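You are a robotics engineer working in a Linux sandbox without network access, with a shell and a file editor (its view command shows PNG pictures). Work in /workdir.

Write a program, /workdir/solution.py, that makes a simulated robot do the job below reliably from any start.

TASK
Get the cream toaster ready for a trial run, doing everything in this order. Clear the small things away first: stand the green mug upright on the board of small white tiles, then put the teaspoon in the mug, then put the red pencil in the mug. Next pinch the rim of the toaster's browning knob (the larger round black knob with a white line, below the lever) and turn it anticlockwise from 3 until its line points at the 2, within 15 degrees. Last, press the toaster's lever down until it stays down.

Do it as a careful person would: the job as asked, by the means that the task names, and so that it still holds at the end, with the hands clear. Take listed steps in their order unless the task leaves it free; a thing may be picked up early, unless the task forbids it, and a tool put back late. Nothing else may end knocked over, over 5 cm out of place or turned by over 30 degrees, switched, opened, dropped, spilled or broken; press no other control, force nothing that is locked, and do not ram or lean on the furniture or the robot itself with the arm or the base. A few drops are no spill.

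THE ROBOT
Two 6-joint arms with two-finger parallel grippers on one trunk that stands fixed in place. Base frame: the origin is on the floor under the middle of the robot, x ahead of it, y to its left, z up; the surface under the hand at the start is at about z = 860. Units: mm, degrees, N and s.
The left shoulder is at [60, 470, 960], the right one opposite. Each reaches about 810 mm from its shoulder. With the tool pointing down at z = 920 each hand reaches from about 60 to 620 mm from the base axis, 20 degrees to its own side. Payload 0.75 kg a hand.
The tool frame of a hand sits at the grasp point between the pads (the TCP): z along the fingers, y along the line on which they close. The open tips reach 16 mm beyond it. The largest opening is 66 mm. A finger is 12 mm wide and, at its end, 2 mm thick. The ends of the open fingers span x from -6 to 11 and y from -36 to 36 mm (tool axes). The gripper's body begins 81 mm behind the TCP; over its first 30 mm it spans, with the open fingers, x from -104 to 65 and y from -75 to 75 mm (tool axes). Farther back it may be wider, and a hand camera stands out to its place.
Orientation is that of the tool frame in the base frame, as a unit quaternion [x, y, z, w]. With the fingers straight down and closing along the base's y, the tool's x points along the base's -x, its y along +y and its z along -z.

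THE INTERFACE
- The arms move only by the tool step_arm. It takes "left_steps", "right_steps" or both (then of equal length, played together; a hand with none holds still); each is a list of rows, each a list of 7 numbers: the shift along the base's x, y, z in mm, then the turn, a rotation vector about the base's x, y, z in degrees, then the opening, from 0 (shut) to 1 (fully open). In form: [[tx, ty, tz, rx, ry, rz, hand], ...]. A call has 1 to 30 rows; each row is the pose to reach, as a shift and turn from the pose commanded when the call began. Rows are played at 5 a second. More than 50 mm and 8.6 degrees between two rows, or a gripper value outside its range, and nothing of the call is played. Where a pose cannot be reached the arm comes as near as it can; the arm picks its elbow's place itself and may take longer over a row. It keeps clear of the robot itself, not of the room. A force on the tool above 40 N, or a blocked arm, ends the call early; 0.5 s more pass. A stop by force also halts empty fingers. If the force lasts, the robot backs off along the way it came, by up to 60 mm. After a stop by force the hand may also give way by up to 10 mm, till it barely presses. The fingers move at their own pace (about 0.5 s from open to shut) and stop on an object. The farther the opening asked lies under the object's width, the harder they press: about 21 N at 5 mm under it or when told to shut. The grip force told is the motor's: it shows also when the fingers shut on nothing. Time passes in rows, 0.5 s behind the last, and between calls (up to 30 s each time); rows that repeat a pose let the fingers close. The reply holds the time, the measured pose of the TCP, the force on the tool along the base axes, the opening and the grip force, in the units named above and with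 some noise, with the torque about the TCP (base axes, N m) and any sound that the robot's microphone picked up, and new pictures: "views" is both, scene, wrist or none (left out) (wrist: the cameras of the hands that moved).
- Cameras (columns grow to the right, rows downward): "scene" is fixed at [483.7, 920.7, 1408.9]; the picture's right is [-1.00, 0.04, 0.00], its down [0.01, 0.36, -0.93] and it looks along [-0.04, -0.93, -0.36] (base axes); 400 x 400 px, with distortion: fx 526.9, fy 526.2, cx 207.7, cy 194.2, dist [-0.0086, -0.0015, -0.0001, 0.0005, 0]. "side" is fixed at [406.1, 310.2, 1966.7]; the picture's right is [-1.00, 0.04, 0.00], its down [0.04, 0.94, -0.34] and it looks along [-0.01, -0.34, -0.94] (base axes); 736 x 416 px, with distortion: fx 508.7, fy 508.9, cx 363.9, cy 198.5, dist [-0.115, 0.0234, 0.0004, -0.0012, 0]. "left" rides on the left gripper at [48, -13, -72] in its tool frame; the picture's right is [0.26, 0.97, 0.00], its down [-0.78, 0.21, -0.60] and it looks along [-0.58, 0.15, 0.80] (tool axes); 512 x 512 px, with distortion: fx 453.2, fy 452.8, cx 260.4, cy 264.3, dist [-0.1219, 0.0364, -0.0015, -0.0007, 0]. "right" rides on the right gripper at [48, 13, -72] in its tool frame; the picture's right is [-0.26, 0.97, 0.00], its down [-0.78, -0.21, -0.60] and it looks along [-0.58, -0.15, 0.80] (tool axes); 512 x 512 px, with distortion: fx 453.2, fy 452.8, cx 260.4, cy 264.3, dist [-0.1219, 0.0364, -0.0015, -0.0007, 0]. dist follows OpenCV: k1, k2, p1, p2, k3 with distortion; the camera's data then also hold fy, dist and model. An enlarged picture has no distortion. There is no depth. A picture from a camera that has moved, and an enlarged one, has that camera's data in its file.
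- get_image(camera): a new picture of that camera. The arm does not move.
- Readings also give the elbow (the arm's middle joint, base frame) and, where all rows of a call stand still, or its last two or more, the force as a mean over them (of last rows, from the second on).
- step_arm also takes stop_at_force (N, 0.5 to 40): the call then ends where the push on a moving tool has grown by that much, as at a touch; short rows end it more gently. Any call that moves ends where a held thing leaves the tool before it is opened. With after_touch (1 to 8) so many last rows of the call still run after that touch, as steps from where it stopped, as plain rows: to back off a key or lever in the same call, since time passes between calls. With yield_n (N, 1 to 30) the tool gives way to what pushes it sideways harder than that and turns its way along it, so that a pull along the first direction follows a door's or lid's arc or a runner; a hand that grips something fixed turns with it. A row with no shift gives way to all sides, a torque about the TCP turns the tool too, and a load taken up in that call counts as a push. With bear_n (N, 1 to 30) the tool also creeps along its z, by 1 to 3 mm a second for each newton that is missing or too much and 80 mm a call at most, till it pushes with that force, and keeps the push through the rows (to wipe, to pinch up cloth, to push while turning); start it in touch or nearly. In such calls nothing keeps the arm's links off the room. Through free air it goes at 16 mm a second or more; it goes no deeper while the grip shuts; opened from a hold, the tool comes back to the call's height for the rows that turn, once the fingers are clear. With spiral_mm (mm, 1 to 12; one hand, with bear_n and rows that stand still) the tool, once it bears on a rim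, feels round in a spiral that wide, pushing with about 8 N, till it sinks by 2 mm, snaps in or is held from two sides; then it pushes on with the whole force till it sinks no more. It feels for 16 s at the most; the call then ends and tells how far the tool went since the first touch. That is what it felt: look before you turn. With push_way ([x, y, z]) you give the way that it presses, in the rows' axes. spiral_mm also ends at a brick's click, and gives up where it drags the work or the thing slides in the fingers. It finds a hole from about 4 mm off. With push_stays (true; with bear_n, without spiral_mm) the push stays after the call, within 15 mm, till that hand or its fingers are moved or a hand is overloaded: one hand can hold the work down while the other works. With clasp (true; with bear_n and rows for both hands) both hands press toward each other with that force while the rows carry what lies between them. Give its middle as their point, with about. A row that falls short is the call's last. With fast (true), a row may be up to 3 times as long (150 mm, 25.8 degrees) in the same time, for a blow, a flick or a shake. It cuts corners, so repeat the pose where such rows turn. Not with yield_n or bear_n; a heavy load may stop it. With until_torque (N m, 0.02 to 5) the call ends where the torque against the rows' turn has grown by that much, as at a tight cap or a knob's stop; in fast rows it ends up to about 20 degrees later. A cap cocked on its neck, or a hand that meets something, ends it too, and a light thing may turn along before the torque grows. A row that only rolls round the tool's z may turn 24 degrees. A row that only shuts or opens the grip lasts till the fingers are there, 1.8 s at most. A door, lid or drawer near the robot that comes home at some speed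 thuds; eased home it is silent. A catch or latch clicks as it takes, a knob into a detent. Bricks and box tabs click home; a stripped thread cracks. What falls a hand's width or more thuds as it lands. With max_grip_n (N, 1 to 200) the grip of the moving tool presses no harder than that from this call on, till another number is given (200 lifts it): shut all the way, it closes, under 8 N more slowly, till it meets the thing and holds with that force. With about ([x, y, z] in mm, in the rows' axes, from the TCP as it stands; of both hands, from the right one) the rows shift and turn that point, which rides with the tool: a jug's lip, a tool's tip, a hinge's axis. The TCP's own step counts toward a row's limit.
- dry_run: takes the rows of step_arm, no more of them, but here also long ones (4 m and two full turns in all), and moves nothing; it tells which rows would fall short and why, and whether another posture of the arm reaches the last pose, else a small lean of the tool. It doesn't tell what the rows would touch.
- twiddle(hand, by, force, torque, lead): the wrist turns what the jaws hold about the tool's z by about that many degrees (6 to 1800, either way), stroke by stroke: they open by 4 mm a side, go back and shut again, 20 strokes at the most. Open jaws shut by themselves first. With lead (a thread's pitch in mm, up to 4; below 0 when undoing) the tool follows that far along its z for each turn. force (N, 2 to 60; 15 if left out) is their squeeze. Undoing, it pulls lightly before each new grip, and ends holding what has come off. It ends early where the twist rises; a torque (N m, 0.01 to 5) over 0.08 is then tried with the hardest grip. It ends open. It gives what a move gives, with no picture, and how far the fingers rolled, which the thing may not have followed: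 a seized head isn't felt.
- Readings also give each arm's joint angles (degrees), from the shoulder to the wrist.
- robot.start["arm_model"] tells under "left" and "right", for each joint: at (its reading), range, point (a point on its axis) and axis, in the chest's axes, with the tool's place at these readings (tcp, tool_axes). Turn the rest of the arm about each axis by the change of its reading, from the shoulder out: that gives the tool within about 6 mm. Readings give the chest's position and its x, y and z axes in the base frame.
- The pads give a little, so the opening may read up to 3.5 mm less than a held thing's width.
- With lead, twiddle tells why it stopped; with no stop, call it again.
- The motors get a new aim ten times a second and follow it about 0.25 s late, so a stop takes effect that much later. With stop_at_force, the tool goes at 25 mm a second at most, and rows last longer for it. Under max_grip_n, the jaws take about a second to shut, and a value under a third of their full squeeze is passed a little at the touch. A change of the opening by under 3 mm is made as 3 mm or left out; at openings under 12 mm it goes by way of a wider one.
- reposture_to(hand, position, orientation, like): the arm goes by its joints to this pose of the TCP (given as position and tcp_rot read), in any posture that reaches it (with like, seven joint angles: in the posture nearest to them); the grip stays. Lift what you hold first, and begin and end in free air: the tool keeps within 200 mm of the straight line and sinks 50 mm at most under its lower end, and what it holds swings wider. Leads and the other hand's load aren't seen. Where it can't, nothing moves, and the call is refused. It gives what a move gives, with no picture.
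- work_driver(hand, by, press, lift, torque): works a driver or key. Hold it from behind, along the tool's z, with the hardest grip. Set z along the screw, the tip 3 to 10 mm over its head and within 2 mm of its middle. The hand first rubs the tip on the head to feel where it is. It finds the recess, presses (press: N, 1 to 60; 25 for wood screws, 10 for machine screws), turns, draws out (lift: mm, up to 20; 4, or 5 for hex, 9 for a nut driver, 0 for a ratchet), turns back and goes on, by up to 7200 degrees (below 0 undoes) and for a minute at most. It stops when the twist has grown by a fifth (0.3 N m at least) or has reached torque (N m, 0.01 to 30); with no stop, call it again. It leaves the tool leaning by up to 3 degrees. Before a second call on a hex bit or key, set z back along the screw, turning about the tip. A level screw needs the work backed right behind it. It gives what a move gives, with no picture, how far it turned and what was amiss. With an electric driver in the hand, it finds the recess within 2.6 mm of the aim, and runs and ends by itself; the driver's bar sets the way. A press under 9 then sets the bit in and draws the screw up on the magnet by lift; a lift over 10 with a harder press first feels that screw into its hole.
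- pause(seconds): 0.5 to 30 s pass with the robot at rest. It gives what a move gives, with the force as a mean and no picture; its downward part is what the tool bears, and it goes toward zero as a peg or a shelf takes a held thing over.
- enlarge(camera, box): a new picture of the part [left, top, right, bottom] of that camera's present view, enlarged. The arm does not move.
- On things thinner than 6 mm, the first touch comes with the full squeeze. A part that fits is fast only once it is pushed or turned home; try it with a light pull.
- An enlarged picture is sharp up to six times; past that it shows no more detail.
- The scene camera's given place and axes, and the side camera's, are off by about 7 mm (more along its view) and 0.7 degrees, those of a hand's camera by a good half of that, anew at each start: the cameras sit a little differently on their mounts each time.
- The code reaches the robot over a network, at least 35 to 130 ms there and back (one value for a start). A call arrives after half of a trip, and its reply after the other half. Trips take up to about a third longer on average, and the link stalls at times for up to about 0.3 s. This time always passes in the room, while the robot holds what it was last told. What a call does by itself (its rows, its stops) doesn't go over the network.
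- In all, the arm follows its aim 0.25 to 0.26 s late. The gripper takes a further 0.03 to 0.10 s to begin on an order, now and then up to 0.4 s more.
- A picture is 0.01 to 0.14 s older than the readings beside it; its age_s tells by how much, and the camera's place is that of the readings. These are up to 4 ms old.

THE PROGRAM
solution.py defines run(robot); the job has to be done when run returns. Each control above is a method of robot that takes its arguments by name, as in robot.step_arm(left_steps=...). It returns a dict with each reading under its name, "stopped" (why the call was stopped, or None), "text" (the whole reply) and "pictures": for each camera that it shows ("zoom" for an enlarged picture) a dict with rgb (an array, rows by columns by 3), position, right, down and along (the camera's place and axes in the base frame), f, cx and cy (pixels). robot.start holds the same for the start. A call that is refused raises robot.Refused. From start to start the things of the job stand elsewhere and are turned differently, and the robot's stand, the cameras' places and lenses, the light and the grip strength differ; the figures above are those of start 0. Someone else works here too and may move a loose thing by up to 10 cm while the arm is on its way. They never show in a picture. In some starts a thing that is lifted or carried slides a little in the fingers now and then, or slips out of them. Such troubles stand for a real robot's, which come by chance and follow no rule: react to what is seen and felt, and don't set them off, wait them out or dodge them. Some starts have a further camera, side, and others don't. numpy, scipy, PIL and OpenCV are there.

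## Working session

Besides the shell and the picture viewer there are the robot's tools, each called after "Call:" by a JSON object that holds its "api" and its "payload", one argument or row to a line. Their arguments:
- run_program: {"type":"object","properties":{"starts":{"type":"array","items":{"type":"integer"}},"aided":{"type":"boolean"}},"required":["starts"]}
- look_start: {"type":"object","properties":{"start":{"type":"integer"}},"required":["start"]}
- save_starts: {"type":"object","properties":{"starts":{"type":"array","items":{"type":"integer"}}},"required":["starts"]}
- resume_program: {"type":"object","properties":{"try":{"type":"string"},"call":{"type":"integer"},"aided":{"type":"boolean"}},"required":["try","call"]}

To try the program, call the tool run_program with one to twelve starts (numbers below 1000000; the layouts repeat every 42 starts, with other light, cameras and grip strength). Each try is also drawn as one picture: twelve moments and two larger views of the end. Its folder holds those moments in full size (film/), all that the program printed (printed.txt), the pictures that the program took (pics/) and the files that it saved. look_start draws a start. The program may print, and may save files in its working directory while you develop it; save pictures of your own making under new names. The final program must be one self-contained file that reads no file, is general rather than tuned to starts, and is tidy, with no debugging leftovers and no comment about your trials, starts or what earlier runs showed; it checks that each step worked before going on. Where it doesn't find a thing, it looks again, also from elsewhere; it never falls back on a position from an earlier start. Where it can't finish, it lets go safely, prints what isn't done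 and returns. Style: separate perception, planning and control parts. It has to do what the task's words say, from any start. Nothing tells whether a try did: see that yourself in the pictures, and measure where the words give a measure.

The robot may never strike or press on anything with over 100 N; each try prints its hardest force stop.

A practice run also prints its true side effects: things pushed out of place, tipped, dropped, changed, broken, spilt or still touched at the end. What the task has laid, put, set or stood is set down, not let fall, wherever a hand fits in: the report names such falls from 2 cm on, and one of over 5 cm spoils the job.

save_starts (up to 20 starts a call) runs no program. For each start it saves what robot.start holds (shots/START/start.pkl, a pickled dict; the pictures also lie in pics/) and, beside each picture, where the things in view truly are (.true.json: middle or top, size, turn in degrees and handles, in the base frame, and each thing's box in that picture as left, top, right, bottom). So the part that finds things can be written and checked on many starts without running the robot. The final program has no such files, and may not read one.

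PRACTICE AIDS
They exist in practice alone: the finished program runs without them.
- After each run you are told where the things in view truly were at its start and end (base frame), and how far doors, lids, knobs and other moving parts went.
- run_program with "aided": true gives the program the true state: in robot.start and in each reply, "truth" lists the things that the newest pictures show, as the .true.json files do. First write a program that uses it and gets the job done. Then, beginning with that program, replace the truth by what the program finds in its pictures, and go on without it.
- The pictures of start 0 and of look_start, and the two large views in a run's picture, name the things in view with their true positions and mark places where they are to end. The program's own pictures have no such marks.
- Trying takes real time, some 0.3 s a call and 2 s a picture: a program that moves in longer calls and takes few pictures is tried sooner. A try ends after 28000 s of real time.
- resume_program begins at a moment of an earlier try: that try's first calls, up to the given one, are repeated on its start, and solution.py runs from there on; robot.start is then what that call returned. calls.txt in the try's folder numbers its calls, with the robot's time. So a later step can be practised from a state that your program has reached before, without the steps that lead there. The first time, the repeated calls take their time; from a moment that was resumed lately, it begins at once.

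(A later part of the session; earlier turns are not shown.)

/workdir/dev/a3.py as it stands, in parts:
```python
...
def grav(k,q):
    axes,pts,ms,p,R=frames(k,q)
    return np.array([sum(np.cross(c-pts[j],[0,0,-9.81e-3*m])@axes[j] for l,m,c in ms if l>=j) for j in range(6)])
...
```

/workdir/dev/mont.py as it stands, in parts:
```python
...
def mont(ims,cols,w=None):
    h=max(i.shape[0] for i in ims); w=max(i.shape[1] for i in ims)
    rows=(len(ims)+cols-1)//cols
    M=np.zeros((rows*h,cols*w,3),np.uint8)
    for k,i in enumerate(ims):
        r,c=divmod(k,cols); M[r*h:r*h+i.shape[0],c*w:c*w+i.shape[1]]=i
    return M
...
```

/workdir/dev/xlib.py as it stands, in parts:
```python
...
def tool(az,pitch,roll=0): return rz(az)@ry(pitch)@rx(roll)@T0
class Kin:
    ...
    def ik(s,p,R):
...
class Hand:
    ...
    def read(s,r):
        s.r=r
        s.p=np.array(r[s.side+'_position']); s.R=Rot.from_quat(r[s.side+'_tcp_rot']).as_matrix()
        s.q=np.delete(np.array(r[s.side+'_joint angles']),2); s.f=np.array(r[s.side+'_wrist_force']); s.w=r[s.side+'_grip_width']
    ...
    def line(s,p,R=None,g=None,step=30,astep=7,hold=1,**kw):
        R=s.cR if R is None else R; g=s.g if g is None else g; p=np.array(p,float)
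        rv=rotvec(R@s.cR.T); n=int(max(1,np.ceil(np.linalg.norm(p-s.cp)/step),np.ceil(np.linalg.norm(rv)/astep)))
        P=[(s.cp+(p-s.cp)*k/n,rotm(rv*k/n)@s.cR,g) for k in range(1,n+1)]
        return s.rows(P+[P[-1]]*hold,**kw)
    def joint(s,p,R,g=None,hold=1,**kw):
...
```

```bash
cd /workdir; cat > dev/a7.py <<'E'
import sys; sys.path.insert(0,'dev')
from a3 import *
np.set_printoptions(precision=1)
st,log=pickle.load(open('runs/005_start1/log.pkl','rb'))
qp=None
for r in log[:44]:
    side=r['cmd'][0]
    if 'qc' not in r: continue
    q=np.delete(r[side+'_joint angles'],2)
    if qp is not None: print(r.get('hold'),'dc',r['qc']-cp,'dq',q-qp,'e',q-r['qc'],'g',grav(Kin(side),q)[1:],r[side+'_wrist_force'])
    qp=q;cp=r['qc']
E
python3 dev/a7.py
```

```text
1 dc [0. 0. 0. 0. 0. 0.] dq [-0.2 -0.1  0.1  0.1  0.   0. ] e [-0.1  1.5 -0.2  0.1  0.4  0.2] g [3.2 4.2 0.  0.4 0. ] [11.7, -1.1, 12.3]
5 dc [0. 0. 0. 0. 0. 0.] dq [ 0.   0.   0.   0.   0.  -0.1] e [-0.1  1.5 -0.2  0.1  0.4  0.1] g [3.2 4.2 0.  0.4 0. ] [10.5, -1.1, 9.6]
1 dc [ 3.4  4.7  2.7 -2.5  2.6 -2.7] dq [ 3.1  3.   2.9 -2.3  2.  -2.7] e [-0.4 -0.2  0.   0.3 -0.2  0.1] g [ 3.6  4.3  0.1  0.3 -0. ] [1.2, 1.4, 5.9]
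3 dc [0. 0. 0. 0. 0. 0.] dq [0.  0.  0.  0.  0.1 0. ] e [-0.4 -0.2  0.   0.3 -0.1  0.1] g [ 3.6  4.3  0.1  0.3 -0. ] [0.1, 0.9, 4.3]
0 dc [ 3.4 -4.7 -4.1 -4.2  2.6 -2.5] dq [ 3.3 -3.2 -3.2 -4.1  2.5 -2.4] e [-0.4  1.3  0.9  0.4 -0.3  0.2] g [ 3.1  4.1  0.1  0.3 -0. ] [1.1, 0.1, -8.5]
3 dc [0. 0. 0. 0. 0. 0.] dq [ 0.1  0.  -0.2  0.   0.1  0. ] e [-0.3  1.3  0.7  0.4 -0.2  0.2] g [ 3.1  4.1  0.1  0.3 -0. ] [3.3, 1.1, -7.4]
1 dc [ 1.  -0.9  0.7 -0.8  0.8 -1. ] dq [ 1.3 -0.6  0.  -1.2  1.1 -0.8] e [-0.   1.6 -0.   0.   0.1  0.4] g [ 3.   4.1  0.1  0.3 -0. ] [9.0, 0.5, 3.5]
1 dc [ 0.4 -0.6  0.4  0.5  0.5  0.4] dq [ 0.4 -0.7  0.3  0.4  0.4 -0.2] e [-0.   1.5 -0.2 -0.1  0.  -0.2] g [ 2.9  4.1  0.1  0.3 -0. ] [11.1, 0.2, 10.1]
1 dc [-0.6 -0.6  0.5 -0.5 -0.3 -0.6] dq [-0.3 -0.7  0.5 -0.3  0.  -0.5] e [ 0.2  1.3 -0.2  0.1  0.3 -0.1] g [ 2.8  4.1  0.1  0.3 -0. ] [11.6, -2.9, 12.4]
2 dc [-2.2 -2.6  2.6  2.4 -3.5  2.1] dq [-2.4 -2.5  2.5  2.2 -3.3  2.2] e [ 0.1  1.5 -0.3 -0.1  0.5 -0.1] g [ 2.5  4.1  0.1  0.4 -0. ] [10.1, -1.9, 12.8]
1 dc [-1.   0.9  0.8  0.8 -0.8  0.9] dq [-0.8  0.   0.9  0.7 -0.8  0.8] e [ 0.2  0.6 -0.2 -0.2  0.5 -0.1] g [ 2.6  4.2  0.1  0.4 -0. ] [3.0, -1.2, 10.0]
1 dc [-0.4  0.3 -0.3  0.2 -0.2  0.2] dq [-0.6  0.   0.   0.5 -0.4  0. ] e [-0.   0.2  0.1  0.   0.3 -0.3] g [ 2.6  4.2  0.1  0.4 -0. ] [-1.0, -1.2, 2.9]
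1 dc [-2.9 -2.8 -3.3  3.2 -2.  -3.3] dq [-2.7 -1.8 -2.4  3.  -2.  -2.6] e [ 0.2  1.2  1.  -0.2  0.3  0.4] g [ 2.3  4.1  0.   0.5 -0. ] [0.7, -0.7, -6.9]
1 dc [-2.7  1.8  1.9  3.4 -3.5  3.1] dq [-2.6  0.5  0.6  3.4 -3.3  2.8] e [ 0.2 -0.1 -0.3 -0.2  0.5  0.1] g [ 2.5  4.2 -0.   0.5  0. ] [0.5, -1.4, 9.1]
1 dc [  6.5  34.4 -17.   -2.6 -16.3  43.4] dq [  6.2  34.7 -16.1  -2.3 -16.1  43. ] e [-0.1  0.2  0.6  0.1  0.7 -0.3] g [6.9 4.6 0.1 0.4 0. ] [-17.1, 1.5, -9.4]
5 dc [0. 0. 0. 0. 0. 0.] dq [ 0.1  0.1 -0.2  0.  -0.1  0. ] e [ 0.   0.3  0.4  0.1  0.6 -0.3] g [6.9 4.6 0.1 0.4 0. ] [-15.5, 2.0, -7.3]
1 dc [ 2.8  4.3  3.6  4.3 -2.7 -3.7] dq [ 2.8  4.3  3.1  4.  -2.9 -3.2] e [-0.   0.3 -0.1 -0.2  0.4  0.2] g [7.4 4.6 0.1 0.4 0. ] [3.6, -0.8, 7.3]
3 dc [0. 0. 0. 0. 0. 0.] dq [ 0.   0.   0.2  0.1 -0.1  0. ] e [-0.   0.3  0.1 -0.1  0.3  0.2] g [7.4 4.6 0.1 0.4 0. ] [4.0, -0.4, 6.6]
0 dc [ 3.2  2.8 -4.2 -4.  -3.6  3.9] dq [ 3.2  2.6 -3.4 -3.8 -3.5  3.5] e [-0.   0.1  0.9  0.1  0.4 -0.2] g [7.7 4.6 0.1 0.4 0. ] [-20.1, 4.1, -6.4]
3 dc [0. 0. 0. 0. 0. 0.] dq [ 0.   0.   0.   0.  -0.3  0. ] e [-0.   0.1  0.9  0.1  0.1 -0.2] g [7.7 4.6 0.1 0.4 0. ] [-11.9, 2.5, -3.4]
1 dc [ 1.   0.8 -1.2 -1.1  1.  -1. ] dq [ 0.8  0.8 -1.2 -0.8  0.8 -0.6] e [-0.2  0.1  0.9  0.3 -0.2  0.2] g [7.8 4.6 0.1 0.4 0. ] [-18.4, 4.5, -8.0]
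1 dc [ 0.4  0.5 -0.6  0.3 -0.4  0.5] dq [ 0.5  0.5 -0.6 -0.1 -0.1  0. ] e [-0.1  0.2  0.9 -0.1  0.1 -0.3] g [7.9 4.6 0.1 0.4 0. ] [-15.0, 4.0, -3.8]
1 dc [-0.3  0.3  0.6  0.4 -0.6 -0.5] dq [ 0.   0.2  0.   0.3 -0.8  0. ] e [ 0.2  0.   0.3 -0.2 -0.1  0.2] g [7.9 4.6 0.1 0.4 0. ] [0.6, -0.9, 6.3]
2 dc [ 2.4  2.5 -3.3 -2.9 -3.3 -2.5] dq [ 2.   2.9 -3.1 -2.5 -3.  -2.5] e [-0.1  0.4  0.5  0.2  0.2  0.2] g [8.2 4.7 0.2 0.5 0. ] [-2.9, 1.2, 2.5]
1 dc [ 1.1 -0.8  0.8 -1.1 -0.6 -0.8] dq [ 1.1  0.   0.3 -1.1 -0.6 -0.9] e [-0.2  1.2  0.1  0.3  0.2  0. ] g [8.2 4.7 0.2 0.5 0. ] [10.1, -2.0, 6.0]
1 dc [ 0.4  0.3  0.3 -0.3 -0.3 -0.4] dq [ 0.3  0.   0.1 -0.2 -0.2 -0.5] e [-0.2  0.9 -0.1  0.4  0.3 -0.1] g [8.2 4.7 0.2 0.5 0. ] [8.1, -1.3, 6.6]
1 dc [-3.4 -3.3  1.9 -1.8 -2.  -3.4] dq [-3.1 -1.5  1.7 -2.1 -1.7 -3.4] e [ 0.1  2.8 -0.3  0.1  0.5 -0.1] g [8.1 4.7 0.2 0.5 0. ] [24.1, -5.2, 6.6]
1 dc [-2.8 -2.7  3.  -3.4 -2.6 -3.5] dq [-2.8 -3.   3.1 -3.1 -2.8 -3.5] e [ 0.1  2.5 -0.2  0.4  0.3 -0.2] g [7.8 4.7 0.2 0.6 0. ] [24.2, -5.2, 7.0]
1 dc [ -9.7  15.4 -40.8  29.6   4.9 -88.8] dq [ -9.6  13.4 -40.3  28.7   5.2 -88.2] e [ 0.2  0.5  0.3 -0.5  0.6  0.4] g [ 8.8  4.4 -0.3  0.7 -0.1] [-28.2, -1.2, -18.6]
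5 dc [0. 0. 0. 0. 0. 0.] dq [-0.1  0.  -0.1  0.   0.   0. ] e [ 0.1  0.5  0.2 -0.5  0.6  0.4] g [ 8.8  4.4 -0.3  0.8 -0.1] [-25.6, -1.2, -16.6]
1 dc [ 3.9 -3.   2.4 -4.  -4.5 -4.1] dq [ 3.6 -0.6  2.1 -3.4 -4.4 -4.4] e [-0.2  2.9 -0.1  0.1  0.7  0.1] g [ 8.8  4.5 -0.3  0.8 -0.1] [21.3, -0.2, 7.8]
3 dc [0. 0. 0. 0. 0. 0.] dq [ 0.1 -0.1  0.  -0.1 -0.1  0. ] e [-0.1  2.8 -0.1 -0.   0.6  0.1] g [ 8.8  4.5 -0.3  0.8 -0.1] [9.9, 0.5, -0.6]
0 dc [-3.5 -4.7  3.1 -4.5 -3.1 -4.3] dq [-3.2 -4.6  3.  -4.5 -3.  -4.4] e [ 0.2  2.9 -0.2 -0.   0.7  0.1] g [ 8.4  4.4 -0.2  0.8 -0.1] [22.9, -0.3, 11.1]
3 dc [0. 0. 0. 0. 0. 0.] dq [-0.1 -0.1  0.   0.   0.   0. ] e [ 0.1  2.8 -0.2 -0.   0.7  0.1] g [ 8.4  4.4 -0.2  0.8 -0.1] [14.4, -0.4, 4.8]
1 dc [ 0.9 -0.6  1.1  1.1  1.1  0.7] dq [ 0.6 -0.8  1.5  0.8  0.4  0.5] e [-0.2  2.6  0.2 -0.3  0.  -0.2] g [ 8.3  4.5 -0.3  0.8 -0.1] [31.7, 0.3, 17.8]
1 dc [ 0.5  0.3 -0.4 -0.4 -0.3  0.4] dq [ 0.6 -0.1  0.  -0.3  0.2  0.7] e [-0.1  2.1  0.6 -0.2  0.5  0.1] g [ 8.3  4.5 -0.3  0.8 -0.1] [-5.5, 0.7, -12.2]
1 dc [-0.5 -0.4 -0.4 -0.6  0.5 -0.6] dq [-0.4  0.  -0.1 -0.1 -0.1 -0.9] e [-0.   2.5  0.9  0.2 -0.  -0.2] g [ 8.3  4.5 -0.3  0.8 -0.1] [7.3, -0.7, -2.3]
2 dc [ 2.9 -3.2 -2.8 -2.7  2.1  2.9] dq [ 2.9 -3.3 -2.7 -3.   2.   3. ] e [-0.   2.4  1.  -0.  -0.1 -0.1] g [ 7.7  4.3 -0.2  0.8 -0.1] [1.6, 0.1, -9.6]
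1 dc [-0.8 -1.2  1.1 -0.9 -0.8 -0.8] dq [-0.6 -1.2  0.5 -1.  -0.4 -0.5] e [ 0.2  2.4  0.4 -0.1  0.3  0.1] g [ 7.6  4.2 -0.2  0.9 -0.1] [8.2, -0.8, 0.2]
1 dc [ 0.3  0.3  0.2  0.2  0.3 -0.4] dq [ 0.1 -0.1 -0.2  0.1  0.6 -0.3] e [-0.   2.   0.  -0.2  0.6  0.2] g [ 7.6  4.2 -0.2  0.9 -0.1] [-7.6, 0.6, -13.8]
1 dc [-2.2 -2.9 -2.   2.3 -2.4  2.4] dq [-2.1 -3.1 -0.6  2.5 -3.   1.7] e [ 0.1  1.9  1.5 -0.   0.  -0.5] g [ 7.1  4.1 -0.2  0.9 -0.1] [-0.5, -1.8, -9.6]
1 dc [ 2.2  2.7  3.3  3.5 -1.9 -2.4] dq [ 2.4  0.3  3.1  2.8 -2.4 -1.5] e [ 0.3 -0.5  1.3 -0.8 -0.5  0.3] g [ 7.3  4.2 -0.2  0.9 -0.1] [1.3, 0.6, 6.9]
1 dc [-13.7  -2.3  19.5 -54.1 -20.9 186. ] dq [ -13.9    0.5   18.   126.9 -100.5    5.6] e [   0.1    2.3   -0.2  180.2  -80.1 -180.1] g [ 7.9  4.7  0.5 -0.7  0.2] [17.4, 2.2, 6.8]
```

```bash
cd /workdir; cat > dev/x4.py <<'E'
def run(robot):
    log=[]
    global print
    P=print; print=lambda *a,**k:None
    h=Hand(robot,'left',log); sc=robot.start['pictures']['scene']
    def sync(p,R):
        r=robot.reposture_to(hand='left',position=list(map(float,p)),orientation=list(Rot.from_matrix(R).as_quat())); h.cp,h.cR=np.array(p,float),R; h.read(r)
    p=np.array([400,280,1090.]); d=p+[0,0,80]-sc['position']; d/=np.linalg.norm(d)
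    z=np.array([0,0,-1.]); z-=d*(z@d); z/=np.linalg.norm(z)
    def shot(tag):
        c=(h.p-h.R[:,2]*90-sc['position']); u=sc['f']*(c@sc['right'])/(c@sc['along'])+sc['cx']; v=sc['f']*(c@sc['down'])/(c@sc['along'])+sc['cy']
        u=min(max(u,110),290); v=min(max(v,110),290)
        r=dict(robot.enlarge(camera='scene',box=[int(u-110),int(v-110),int(u+110),int(v+110)])); r['pose']=(h.p,h.R); r['tag']=tag; log.append(r)
    R=np.c_[np.cross(-d,z),-d,z]; sync(p,R); shot('side')
    h.line(p,g=0,hold=4,views='none'); shot('side0')
    R=np.c_[d,np.cross(z,d),z]; h.joint(p,R,views='none',hold=3); shot('front0')
    h.line(p,g=1,hold=4,views='none'); shot('front')
    h.line(p,g=.45,hold=4,views='none'); shot('front.45')
    # press on the bench
    sync([420,0,1000],tool(-50,75)); h.line([420,0,930],g=0,hold=4,views='none')
    for z in range(900,820,-5):
        r=h.line([420,0,z],hold=2,views='none'); P(z,h.p,r['left_mean force'],h.q-min(h.kin.ik(h.cp,h.cR),key=lambda a:np.abs(a-h.q).sum()),r['stopped'])
        if r['stopped']: break
    r=h.line([420,0,920],hold=2,views='none'); P(h.p-h.cp)
    for n in (3,8):
        r=h.line([420,0,840],hold=0,step=5,views='none',stop_at_force=n); P(n,h.p,r['stopped'],h.f,r['time']); p0=h.p.copy()
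        r=robot.step_arm(left_steps=[[0,0,20,0,0,0,0],[0,0,40,0,0,0,0],[0,0,40,0,0,0,0],[0,0,40,0,0,0,0]]); h.read(r); P(h.p-p0)
        sync([420,0,920],tool(-50,75))
    pickle.dump((robot.start,log),open('log.pkl','wb'))
E
cat dev/xlib.py dev/x4.py | sed 's/    P=print; print=/    import builtins; P=builtins.print; print=/' > solution.py
```

```text
(no output)
```

Call:
{"api": "run_program", "payload": {
  "starts": [0],
  "aided": true
}}

```text
start 0: the program crashed; ended at 30 s after 24 calls; force stops 1, the hardest at 54 N; side effects: none; picture: runs/006_start0/film.png
truly, at the start (base frame, mm): mug middle [608.0, -30.0, 907.0], turned -161.0 degrees; tile sample board middle [397.0, 157.0, 871.0], turned -178.0 degrees; teaspoon middle [337.0, -170.0, 867.0], turned 61.0 degrees; pencil middle [482.0, -306.0, 864.0], turned -5.0 degrees; toaster browning dial middle [551.0, -219.0, 898.0], turned to 100.0 degrees (shut 0.0, open 250.0); toaster lever middle [661.0, -189.0, 986.0], slid to -0.0 (shut 0.0, open 76.0); marked panel middle [420.0, 401.0, 875.0], turned -90.0 degrees; MDF panel middle [420.0, 691.0, 875.0], turned -90.0 degrees; toaster cancel button middle [555.0, -159.0, 898.0], slid to -0.0 (shut 0.0, open 2.0); sanding block middle [620.0, 540.0, 875.0], turned -90.0 degrees
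truly, at the end (base frame, mm): mug middle [608.0, -30.0, 907.0], turned -161.0 degrees; tile sample board middle [397.0, 157.0, 871.0], turned -178.0 degrees; teaspoon middle [337.0, -170.0, 867.0], turned 61.0 degrees; pencil middle [482.0, -306.0, 864.0], turned -5.0 degrees; toaster browning dial middle [551.0, -219.0, 898.0], turned to 100.0 degrees (shut 0.0, open 250.0); toaster lever middle [661.0, -189.0, 986.0], slid to -0.0 (shut 0.0, open 76.0); toaster cancel button middle [555.0, -159.0, 898.0], slid to -0.0 (shut 0.0, open 2.0); grout sponge middle [620.0, 111.0, 876.0]; toaster middle [692.0, -189.0, 955.0], turned -90.0 degrees; marked panel middle [420.0, 401.0, 875.0], turned -90.0 degrees; plastic spreader middle [780.0, 208.0, 868.0], turned -90.0 degrees; dented board middle [870.0, 11.0, 882.0], turned -90.0 degrees
truly, parts that move: toaster browning dial turns from 0 (shut) to 250 (open) degrees: 100 at the start, 100 to 100 on the way, 100 at the end; toaster lever slides from 0 (shut) to 76 (open) mm: -0 at the start, -0 to -0 on the way, -0 at the end; toaster cancel button slides from 0 (shut) to 2 (open) mm: -0 at the start, -0 to -0 on the way, -0 at the end
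900 [418.7   1.4 894.9] [2.71, -3.02, 5.37] [ 0.   0.5 -0.1 -0.   0.5 -0. ] None
895 [419.1   0.9 891.7] [3.52, -4.06, 6.48] [ 0.   0.5 -0.4  0.   0.7 -0. ] None
890 [419.    0.9 886.5] [3.23, -4.29, 6.31] [ 0.   0.4 -0.2  0.   0.5 -0.1] None
885 [419.1   0.9 881.5] [3.27, -4.22, 6.2] [ 0.   0.5 -0.3  0.   0.5 -0.1] None
880 [419.1   0.9 877.9] [4.58, -5.8, 10.32] [ 0.   0.3 -0.4  0.   0.7 -0.1] None
875 [419.2   0.9 877.8] [7.42, -9.3, 16.79] [ 0.   0.  -0.6 -0.1  1.2 -0.1] None
870 [419.2   1.  877.9] [5.21, -6.88, 19.83] [ 0.  -0.8 -0.2 -0.1  0.9 -0.1] None
865 [419.2   1.  877.8] [-3.25, 4.55, 20.97] [ 0.  -1.1 -0.5 -0.1  1.5 -0.1] None
860 [419.4   0.9 877.7] [-1.12, 1.54, 28.48] [ 0.  -1.5 -0.7 -0.1  1.9 -0.1] None
855 [419.5   0.9 877.7] [-2.79, 4.31, 33.24] [ 0.  -1.9 -0.8 -0.1  2.4 -0.1] None
850 [419.5   0.9 877.6] [-5.11, 6.57, 38.1] [ 0.  -2.4 -0.9 -0.   2.7 -0.2] None
Traceback (most recent call last):
  File "solution.py", line 95, in run
    r=h.line([420,0,z],hold=2,views='none'); P(z,h.p,r['left_mean force'],h.q-min(h.kin.ik(h.cp,h.cR),key=lambda a:np.abs(a-h.q).sum()),r['stopped'])
                                                     ~^^^^^^^^^^^^^^^^^^^
KeyError: 'left_mean force'
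```

```bash
cd /workdir && ls -la . dev runs runs/006_start0 runs/006_start0/pics | head -100; cat dev/xlib.py
```

```text
.:
total 52
drwxr-xr-x  8 agent agent 4096 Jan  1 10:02 .
drwxr-xr-x 22 root  root  4096 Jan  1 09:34 ..
-rw-r--r--  1 agent agent 1774 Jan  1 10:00 camerr.py
drwxr-xr-x  2 agent agent 4096 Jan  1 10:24 dev
-rw-r--r--  1 agent agent  682 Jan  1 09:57 mont.py
drwxr-xr-x  2 agent agent 4096 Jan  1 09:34 pics
drwxr-xr-x 11 agent agent 4096 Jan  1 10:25 runs
drwxr-xr-x 42 agent agent 4096 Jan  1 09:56 shots
-rw-r--r--  1 agent agent 5797 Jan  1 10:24 solution.py
drwxr-xr-x  3 agent agent 4096 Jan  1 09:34 start0
-rw-r--r--  1 agent agent 1118 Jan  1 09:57 stats0.py
drwxr-xr-x  2 agent agent 4096 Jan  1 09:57 v

dev:
total 208
drwxr-xr-x 2 agent agent   4096 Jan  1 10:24 .
drwxr-xr-x 8 agent agent   4096 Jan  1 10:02 ..
-rw-r--r-- 1 agent agent    831 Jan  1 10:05 a1.py
-rw-r--r-- 1 agent agent   1156 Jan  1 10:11 a2.py
-rw-r--r-- 1 agent agent   2337 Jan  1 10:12 a3.py
-rw-r--r-- 1 agent agent   2250 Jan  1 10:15 a4.py
-rw-r--r-- 1 agent agent   1004 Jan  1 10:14 a5.py
-rw-r--r-- 1 agent agent   1847 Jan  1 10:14 a6.py
-rw-r--r-- 1 agent agent    419 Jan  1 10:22 a7.py
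-rw-r--r-- 1 agent agent 143648 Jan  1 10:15 cal.pkl
-rw-r--r-- 1 agent agent    682 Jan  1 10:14 mont.py
-rw-r--r-- 1 agent agent   2941 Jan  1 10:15 vlib.py
-rw-r--r-- 1 agent agent   1713 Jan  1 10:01 x1.py
-rw-r--r-- 1 agent agent   1333 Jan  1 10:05 x2.py
-rw-r--r-- 1 agent agent   1108 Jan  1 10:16 x3.py
-rw-r--r-- 1 agent agent   1887 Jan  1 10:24 x4.py
-rw-r--r-- 1 agent agent   3884 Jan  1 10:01 xlib.py

runs:
total 44
drwxr-xr-x 11 agent agent 4096 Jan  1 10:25 .
drwxr-xr-x  8 agent agent 4096 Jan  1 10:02 ..
drwxr-xr-x  4 agent agent 4096 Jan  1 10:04 003_start0
drwxr-xr-x  4 agent agent 4096 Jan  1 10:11 004_start0
drwxr-xr-x  4 agent agent 4096 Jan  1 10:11 004_start25
drwxr-xr-x  4 agent agent 4096 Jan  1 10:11 004_start32
drwxr-xr-x  4 agent agent 4096 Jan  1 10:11 004_start39
drwxr-xr-x  4 agent agent 4096 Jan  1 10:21 005_start1
drwxr-xr-x  4 agent agent 4096 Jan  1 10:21 005_start2
drwxr-xr-x  4 agent agent 4096 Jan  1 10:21 005_start3
drwxr-xr-x  4 agent agent 4096 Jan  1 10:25 006_start0

runs/006_start0:
total 828
drwxr-xr-x  4 agent agent   4096 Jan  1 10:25 .
drwxr-xr-x 11 agent agent   4096 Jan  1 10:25 ..
-rw-r--r--  1 agent agent    442 Jan  1  1970 calls.txt
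drwxr-xr-x  2 agent agent   4096 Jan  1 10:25 film
-rw-r--r--  1 agent agent 812755 Jan  1  1970 film.png
drwxr-xr-x  2 agent agent   4096 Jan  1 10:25 pics
-rw-r--r--  1 agent agent   1436 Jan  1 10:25 printed.txt
-rw-r--r--  1 agent agent   5797 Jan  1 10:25 solution.py

runs/006_start0/pics:
total 2704
drwxr-xr-x 2 agent agent   4096 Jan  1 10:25 .
drwxr-xr-x 4 agent agent   4096 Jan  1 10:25 ..
-rw-r--r-- 1 agent agent    275 Jan  1  1970 000_left.json
-rw-r--r-- 1 agent agent 303778 Jan  1  1970 000_left.png
-rw-r--r-- 1 agent agent    278 Jan  1  1970 000_right.json
-rw-r--r-- 1 agent agent 419763 Jan  1  1970 000_right.png
-rw-r--r-- 1 agent agent    276 Jan  1  1970 000_scene.json
-rw-r--r-- 1 agent agent 255300 Jan  1  1970 000_scene.png
-rw-r--r-- 1 agent agent    274 Jan  1  1970 000_side.json
-rw-r--r-- 1 agent agent 437430 Jan  1  1970 000_side.png
-rw-r--r-- 1 agent agent    196 Jan  1  1970 002_zoom.json
-rw-r--r-- 1 agent agent 258835 Jan  1  1970 002_zoom.png
-rw-r--r-- 1 agent agent    196 Jan  1  1970 004_zoom.json
-rw-r--r-- 1 agent agent 259331 Jan  1  1970 004_zoom.png
-rw-r--r-- 1 agent agent    196 Jan  1  1970 007_zoom.json
-rw-r--r-- 1 agent agent 256408 Jan  1  1970 007_zoom.png
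-rw-r--r-- 1 agent agent    196 Jan  1  1970 009_zoom.json
-rw-r--r-- 1 agent agent 257026 Jan  1  1970 009_zoom.png
-rw-r--r-- 1 agent agent    196 Jan  1  1970 011_zoom.json
-rw-r--r-- 1 agent agent 256684 Jan  1  1970 011_zoom.png
import numpy as np, cv2, pickle, time
from scipy.spatial.transform import Rotation as Rot
np.set_printoptions(precision=1,suppress=True,linewidth=200)
def rx(a): a=np.radians(a); c,s=np.cos(a),np.sin(a); return np.array([[1,0,0],[0,c,-s],[0,s,c]])
def ry(a): a=np.radians(a); c,s=np.cos(a),np.sin(a); return np.array([[c,0,s],[0,1,0],[-s,0,c]])
def rz(a): a=np.radians(a); c,s=np.cos(a),np.sin(a); return np.array([[c,-s,0],[s,c,0],[0,0,1]])
def rotvec(R): return Rot.from_matrix(R).as_rotvec(degrees=True)
def rotm(v): return Rot.from_rotvec(v,degrees=True).as_matrix()
T0=ry(90)
def tool(az,pitch,roll=0): return rz(az)@ry(pitch)@rx(roll)@T0
class Kin:
    def __init__(s,side):
        s.sg=1 if side=='right' else -1
        s.sh=np.array([60,-470*s.sg,960.])
        s.lo=np.array([-175,-104,2,-175,-105,-175.]); s.hi=np.array([175,70,178,175,126,175.])
    def fk(s,q):
        A=rz(s.sg*q[0])@ry(q[1]); e=s.sh+A@[59.55,0,300]
        B=A@ry(q[2]-90); w=e+B@[300,0,0]
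        R=B@rx(s.sg*q[3])@ry(q[4])@rx(s.sg*q[5])@T0
        return w+199.8*R[:,2],R
    def ik(s,p,R):
        w=p-199.8*R[:,2]-s.sh; az=np.degrees(np.arctan2(w[1],w[0])); r=np.hypot(w[0],w[1]); d=np.linalg.norm(w)
        L1=np.hypot(59.55,300);L2=300
        c=(L1*L1+d*d-L2*L2)/(2*L1*d)
        if abs(c)>1: return []
        el=np.arctan2(w[2],r)+np.arccos(c)
        q2=90-np.degrees(el)-np.degrees(np.arctan2(59.55,300))
        fp=np.degrees(np.arctan2(L1*np.sin(el)-w[2],r-L1*np.cos(el)))
        M=(rz(az)@ry(fp)).T@R@T0.T
        out=[]
        for sg in(1,-1):
            b=sg*np.degrees(np.arccos(np.clip(M[0,0],-1,1)))
            a=np.degrees(np.arctan2(sg*M[1,0],-sg*M[2,0])); c=np.degrees(np.arctan2(sg*M[0,1],sg*M[0,2]))
            q=np.array([s.sg*az,q2,fp-q2+90,s.sg*a,b,s.sg*c])
            if (q>=s.lo).all() and (q<=s.hi).all(): out.append(q)
        return out
class Hand:
    def __init__(s,robot,side,log):
        s.robot=robot;s.side=side;s.kin=Kin(side);s.log=log
        s.read(robot.start); s.cp=s.p.copy(); s.cR=s.R.copy(); s.g=1.0
    def read(s,r):
        s.r=r
        s.p=np.array(r[s.side+'_position']); s.R=Rot.from_quat(r[s.side+'_tcp_rot']).as_matrix()
        s.q=np.delete(np.array(r[s.side+'_joint angles']),2); s.f=np.array(r[s.side+'_wrist_force']); s.w=r[s.side+'_grip_width']
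    def rows(s,poses,**kw):
        for i in range(0,len(poses),30):
            ch=poses[i:i+30]
            rows=[[*map(float,p-s.cp),*map(float,rotvec(R@s.cR.T)),float(g)] for p,R,g in ch]
            k=dict(kw)
            if i+30<len(poses): k['views']='none'
            r=s.robot.step_arm(**{s.side+'_steps':rows},**k)
            s.cp,s.cR,s.g=ch[-1]; s.read(r)
            r=dict(r); r['cmd']=(s.side,s.cp,s.cR,s.g); s.log.append(r)
            print(s.side,'t',r['time'],'cmd',s.cp,'err',s.p-s.cp,'rot',rotvec(s.R@s.cR.T),'F',s.f,'w',s.w,'q',s.q,r['stopped'])
        return r
    def line(s,p,R=None,g=None,step=30,astep=7,hold=1,**kw):
        R=s.cR if R is None else R; g=s.g if g is None else g; p=np.array(p,float)
        rv=rotvec(R@s.cR.T); n=int(max(1,np.ceil(np.linalg.norm(p-s.cp)/step),np.ceil(np.linalg.norm(rv)/astep)))
        P=[(s.cp+(p-s.cp)*k/n,rotm(rv*k/n)@s.cR,g) for k in range(1,n+1)]
        return s.rows(P+[P[-1]]*hold,**kw)
    def joint(s,p,R,g=None,hold=1,**kw):
        g=s.g if g is None else g
        q0=min(s.kin.ik(s.cp,s.cR),key=lambda q:np.abs(q-s.q).sum())
        S=s.kin.ik(np.array(p,float),R)
        if not S: print('no ik',p); return None
        q1=min(S,key=lambda q:np.abs(q-q0).sum())
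        n=1
        while True:
            P=[s.kin.fk(q0+(q1-q0)*k/n) for k in range(n+1)]
            if all(np.linalg.norm(a[0]-b[0])<40 and np.linalg.norm(rotvec(a[1]@b[1].T))<8 for a,b in zip(P,P[1:])) and np.abs(q1-q0).max()/n<10: break
            n+=1
        P=[(a,b,g) for a,b in P[1:]]
        return s.rows(P+[P[-1]]*hold,**kw)
```

```bash
cd /workdir && cat dev/vlib.py; cat dev/x4.py; cat mont.py
```

```text
import numpy as np, cv2, pickle, copy
from scipy.optimize import least_squares
from scipy import ndimage as ndi
from xlib import *
class View:
    def __init__(s,p):
        s.rgb=p['rgb']; s.t=np.array(p['position'],float)
        R=np.c_[p['right'],p['down'],p['along']]; u,_,v=np.linalg.svd(R); s.R=u@v
        s.f=np.array([p['f'],p.get('fy',p['f'])]); s.c=np.array([p['cx'],p['cy']]); s.dist=np.array(p.get('dist',np.zeros(5)),float)
    def moved(s,v,about=None):
        o=copy.copy(s); D=rotm(v[:3]); a=s.t if about is None else about
        o.R=D@s.R; o.t=D@(s.t-a)+a+v[3:6]; return o
    def proj(s,X):
        c=(np.asarray(X,float)-s.t)@s.R; z=np.maximum(c[...,2],1e-3)
        x,y=c[...,0]/z,c[...,1]/z
        k1,k2,p1,p2,k3=s.dist; r2=np.minimum(x*x+y*y,2); g=1+k1*r2+k2*r2*r2
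        return np.stack([x*g+2*p1*x*y+p2*(r2+2*x*x),y*g+p1*(r2+2*y*y)+2*p2*x*y],-1)*s.f+s.c
    def rays(s,uv):
        uv=np.asarray(uv,float); n=cv2.undistortPoints(((uv-s.c)/s.f).reshape(-1,1,2),np.eye(3),s.dist).reshape(uv.shape)
        d=np.concatenate([n,np.ones(n.shape[:-1]+(1,))],-1)@s.R.T
        return d/np.linalg.norm(d,axis=-1,keepdims=True)
    def plane(s,uv,z):
        d=s.rays(uv); return s.t+d*((z-s.t[2])/d[...,2])[...,None]
def sample(img,uv):
    sh=uv.shape[:-1]; m=uv.reshape(-1,2)
    return ndi.map_coordinates(img,[m[:,1],m[:,0]],order=1,cval=np.nan).reshape(sh)
def board_pts(g=3.8,px=38.5,py=29.5):
    P=[];N=[]
    xs=[(px*(k-1)+g/2,px*(k+1)-g/2) for k in(-2,0,2)]; ys=[(py*(k-1)+g/2,py*(k+1)-g/2) for k in(-2,0,2)]
    for x0,x1 in xs:
        for y0,y1 in ys:
            for f in np.linspace(.12,.88,8):
                x=x0+(x1-x0)*f;y=y0+(y1-y0)*f
                P+=[(x,y0,0),(x,y1,0),(x0,y,0),(x1,y,0)]; N+=[(0,-1,0),(0,1,0),(-1,0,0),(1,0,0)]
    return np.array(P,float),np.array(N,float)
def fit_board(v,c,yaw,ranges=(45,30,18,10,5,3,3),full=False):
    g=cv2.GaussianBlur(v.rgb[...,2].astype(np.float32),(0,0),0.7)
    Rb=rz(yaw); P0,N0=board_pts(); P=P0@Rb.T+c; N=N0@Rb.T
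    x=np.zeros(6)
    white=np.nanpercentile(sample(g,v.proj((P0*0.8)@Rb.T+c)),80)
    for rg in ranges:
        w=v.moved(x,c); a=w.proj(P); b=w.proj(P+np.cross(N,[0,0,1])); n=(b-a)[:,::-1]*[1,-1]; n/=np.linalg.norm(n,axis=1,keepdims=True)
        n*=np.sign(((w.proj(P+N)-a)*n).sum(1))[:,None]
        s=np.arange(-rg,rg+.01,.25); pr=sample(g,a[:,None]+n[:,None]*s[None,:,None])
        d=(pr[:,:-6]-pr[:,6:]); d[~(pr[:,6:]>0.35*white)]=0; d[~(pr[:,:-6]>0.7*white)]=0; d=np.nan_to_num(d); ss=s[3:-3]
        k=np.argmax(np.minimum(d,25 if rg>5 else 999)*np.exp(-(ss/rg)**2*(1 if rg>5 else 0)),1); ok=d[np.arange(len(k)),k]>8
        e=a+n*ss[k][:,None]
        o=least_squares(lambda x:np.r_[((v.moved(x,c).proj(P[ok])-e[ok])*n[ok]).sum(1),x[:3]*rg/10,x[3:]*rg/40],x,loss='cauchy',f_scale=max(rg/6,.5)); x=o.x
    r=o.fun[:-6]
    if full: return x,P0[ok],N0[ok],e[ok],n[ok]
    return v.moved(x,c),ok.mean(),np.median(np.abs(r))
def run(robot):
    log=[]
    global print
    P=print; print=lambda *a,**k:None
    h=Hand(robot,'left',log); sc=robot.start['pictures']['scene']
    def sync(p,R):
        r=robot.reposture_to(hand='left',position=list(map(float,p)),orientation=list(Rot.from_matrix(R).as_quat())); h.cp,h.cR=np.array(p,float),R; h.read(r)
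    p=np.array([400,280,1090.]); d=p+[0,0,80]-sc['position']; d/=np.linalg.norm(d)
    z=np.array([0,0,-1.]); z-=d*(z@d); z/=np.linalg.norm(z)
    def shot(tag):
        c=(h.p-h.R[:,2]*90-sc['position']); u=sc['f']*(c@sc['right'])/(c@sc['along'])+sc['cx']; v=sc['f']*(c@sc['down'])/(c@sc['along'])+sc['cy']
        u=min(max(u,110),290); v=min(max(v,110),290)
        r=dict(robot.enlarge(camera='scene',box=[int(u-110),int(v-110),int(u+110),int(v+110)])); r['pose']=(h.p,h.R); r['tag']=tag; log.append(r)
    R=np.c_[np.cross(-d,z),-d,z]; sync(p,R); shot('side')
    h.line(p,g=0,hold=4,views='none'); shot('side0')
    R=np.c_[d,np.cross(z,d),z]; h.joint(p,R,views='none',hold=3); shot('front0')
    h.line(p,g=1,hold=4,views='none'); shot('front')
    h.line(p,g=.45,hold=4,views='none'); shot('front.45')
    # press on the bench
    sync([420,0,1000],tool(-50,75)); h.line([420,0,930],g=0,hold=4,views='none')
    for z in range(900,820,-5):
        r=h.line([420,0,z],hold=2,views='none'); P(z,h.p,r['left_mean force'],h.q-min(h.kin.ik(h.cp,h.cR),key=lambda a:np.abs(a-h.q).sum()),r['stopped'])
        if r['stopped']: break
    r=h.line([420,0,920],hold=2,views='none'); P(h.p-h.cp)
    for n in (3,8):
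        r=h.line([420,0,840],hold=0,step=5,views='none',stop_at_force=n); P(n,h.p,r['stopped'],h.f,r['time']); p0=h.p.copy()
        r=robot.step_arm(left_steps=[[0,0,20,0,0,0,0],[0,0,40,0,0,0,0],[0,0,40,0,0,0,0],[0,0,40,0,0,0,0]]); h.read(r); P(h.p-p0)
        sync([420,0,920],tool(-50,75))
    pickle.dump((robot.start,log),open('log.pkl','wb'))
import pickle,sys,numpy as np,cv2
def mont(ims,cols,w=None):
    h=max(i.shape[0] for i in ims); w=max(i.shape[1] for i in ims)
    rows=(len(ims)+cols-1)//cols
    M=np.zeros((rows*h,cols*w,3),np.uint8)
    for k,i in enumerate(ims):
        r,c=divmod(k,cols); M[r*h:r*h+i.shape[0],c*w:c*w+i.shape[1]]=i
    return M
if __name__=='__main__':
    cam=sys.argv[1]; a,b,cols=map(int,sys.argv[2:5])
    ims=[]
    for s in range(a,b):
        im=pickle.load(open(f'shots/{s}/start.pkl','rb'))['pictures'][cam]['rgb'][...,::-1].copy()
        cv2.putText(im,str(s),(5,20),0,0.7,(0,0,255),2); ims.append(im)
    cv2.imwrite('v/m.png' if len(sys.argv)<6 else sys.argv[5],mont(ims,cols))
```

```bash
cd /workdir && cat runs/006_start0/printed.txt; python -c "
import cv2,glob
from mont import mont
fs=sorted(glob.glob('runs/006_start0/pics/*_zoom.png'))
ims=[cv2.imread(f) for f in fs]; print([i.shape for i in ims])
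cv2.imwrite('v/m.png',mont(ims,3))
"; cat runs/006_start0/pics/002_zoom.json
```

```text
900 [418.7   1.4 894.9] [2.71, -3.02, 5.37] [ 0.   0.5 -0.1 -0.   0.5 -0. ] None
895 [419.1   0.9 891.7] [3.52, -4.06, 6.48] [ 0.   0.5 -0.4  0.   0.7 -0. ] None
890 [419.    0.9 886.5] [3.23, -4.29, 6.31] [ 0.   0.4 -0.2  0.   0.5 -0.1] None
885 [419.1   0.9 881.5] [3.27, -4.22, 6.2] [ 0.   0.5 -0.3  0.   0.5 -0.1] None
880 [419.1   0.9 877.9] [4.58, -5.8, 10.32] [ 0.   0.3 -0.4  0.   0.7 -0.1] None
875 [419.2   0.9 877.8] [7.42, -9.3, 16.79] [ 0.   0.  -0.6 -0.1  1.2 -0.1] None
870 [419.2   1.  877.9] [5.21, -6.88, 19.83] [ 0.  -0.8 -0.2 -0.1  0.9 -0.1] None
865 [419.2   1.  877.8] [-3.25, 4.55, 20.97] [ 0.  -1.1 -0.5 -0.1  1.5 -0.1] None
860 [419.4   0.9 877.7] [-1.12, 1.54, 28.48] [ 0.  -1.5 -0.7 -0.1  1.9 -0.1] None
855 [419.5   0.9 877.7] [-2.79, 4.31, 33.24] [ 0.  -1.9 -0.8 -0.1  2.4 -0.1] None
850 [419.5   0.9 877.6] [-5.11, 6.57, 38.1] [ 0.  -2.4 -0.9 -0.   2.7 -0.2] None
Traceback (most recent call last):
  File "solution.py", line 95, in run
    r=h.line([420,0,z],hold=2,views='none'); P(z,h.p,r['left_mean force'],h.q-min(h.kin.ik(h.cp,h.cR),key=lambda a:np.abs(a-h.q).sum()),r['stopped'])
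                                                     ~^^^^^^^^^^^^^^^^^^^
KeyError: 'left_mean force'
[(400, 400, 3), (400, 400, 3), (400, 400, 3), (400, 400, 3), (400, 400, 3)]
{"position": [483.7, 920.7, 1408.9], "right": [-0.9993, 0.0379, 0.0], "down": [0.0138, 0.3627, -0.9318], "along": [-0.0353, -0.9311, -0.3629], "f": 956.0, "cx": 117.7, "cy": 229.4, "age_s": 0.123}
```

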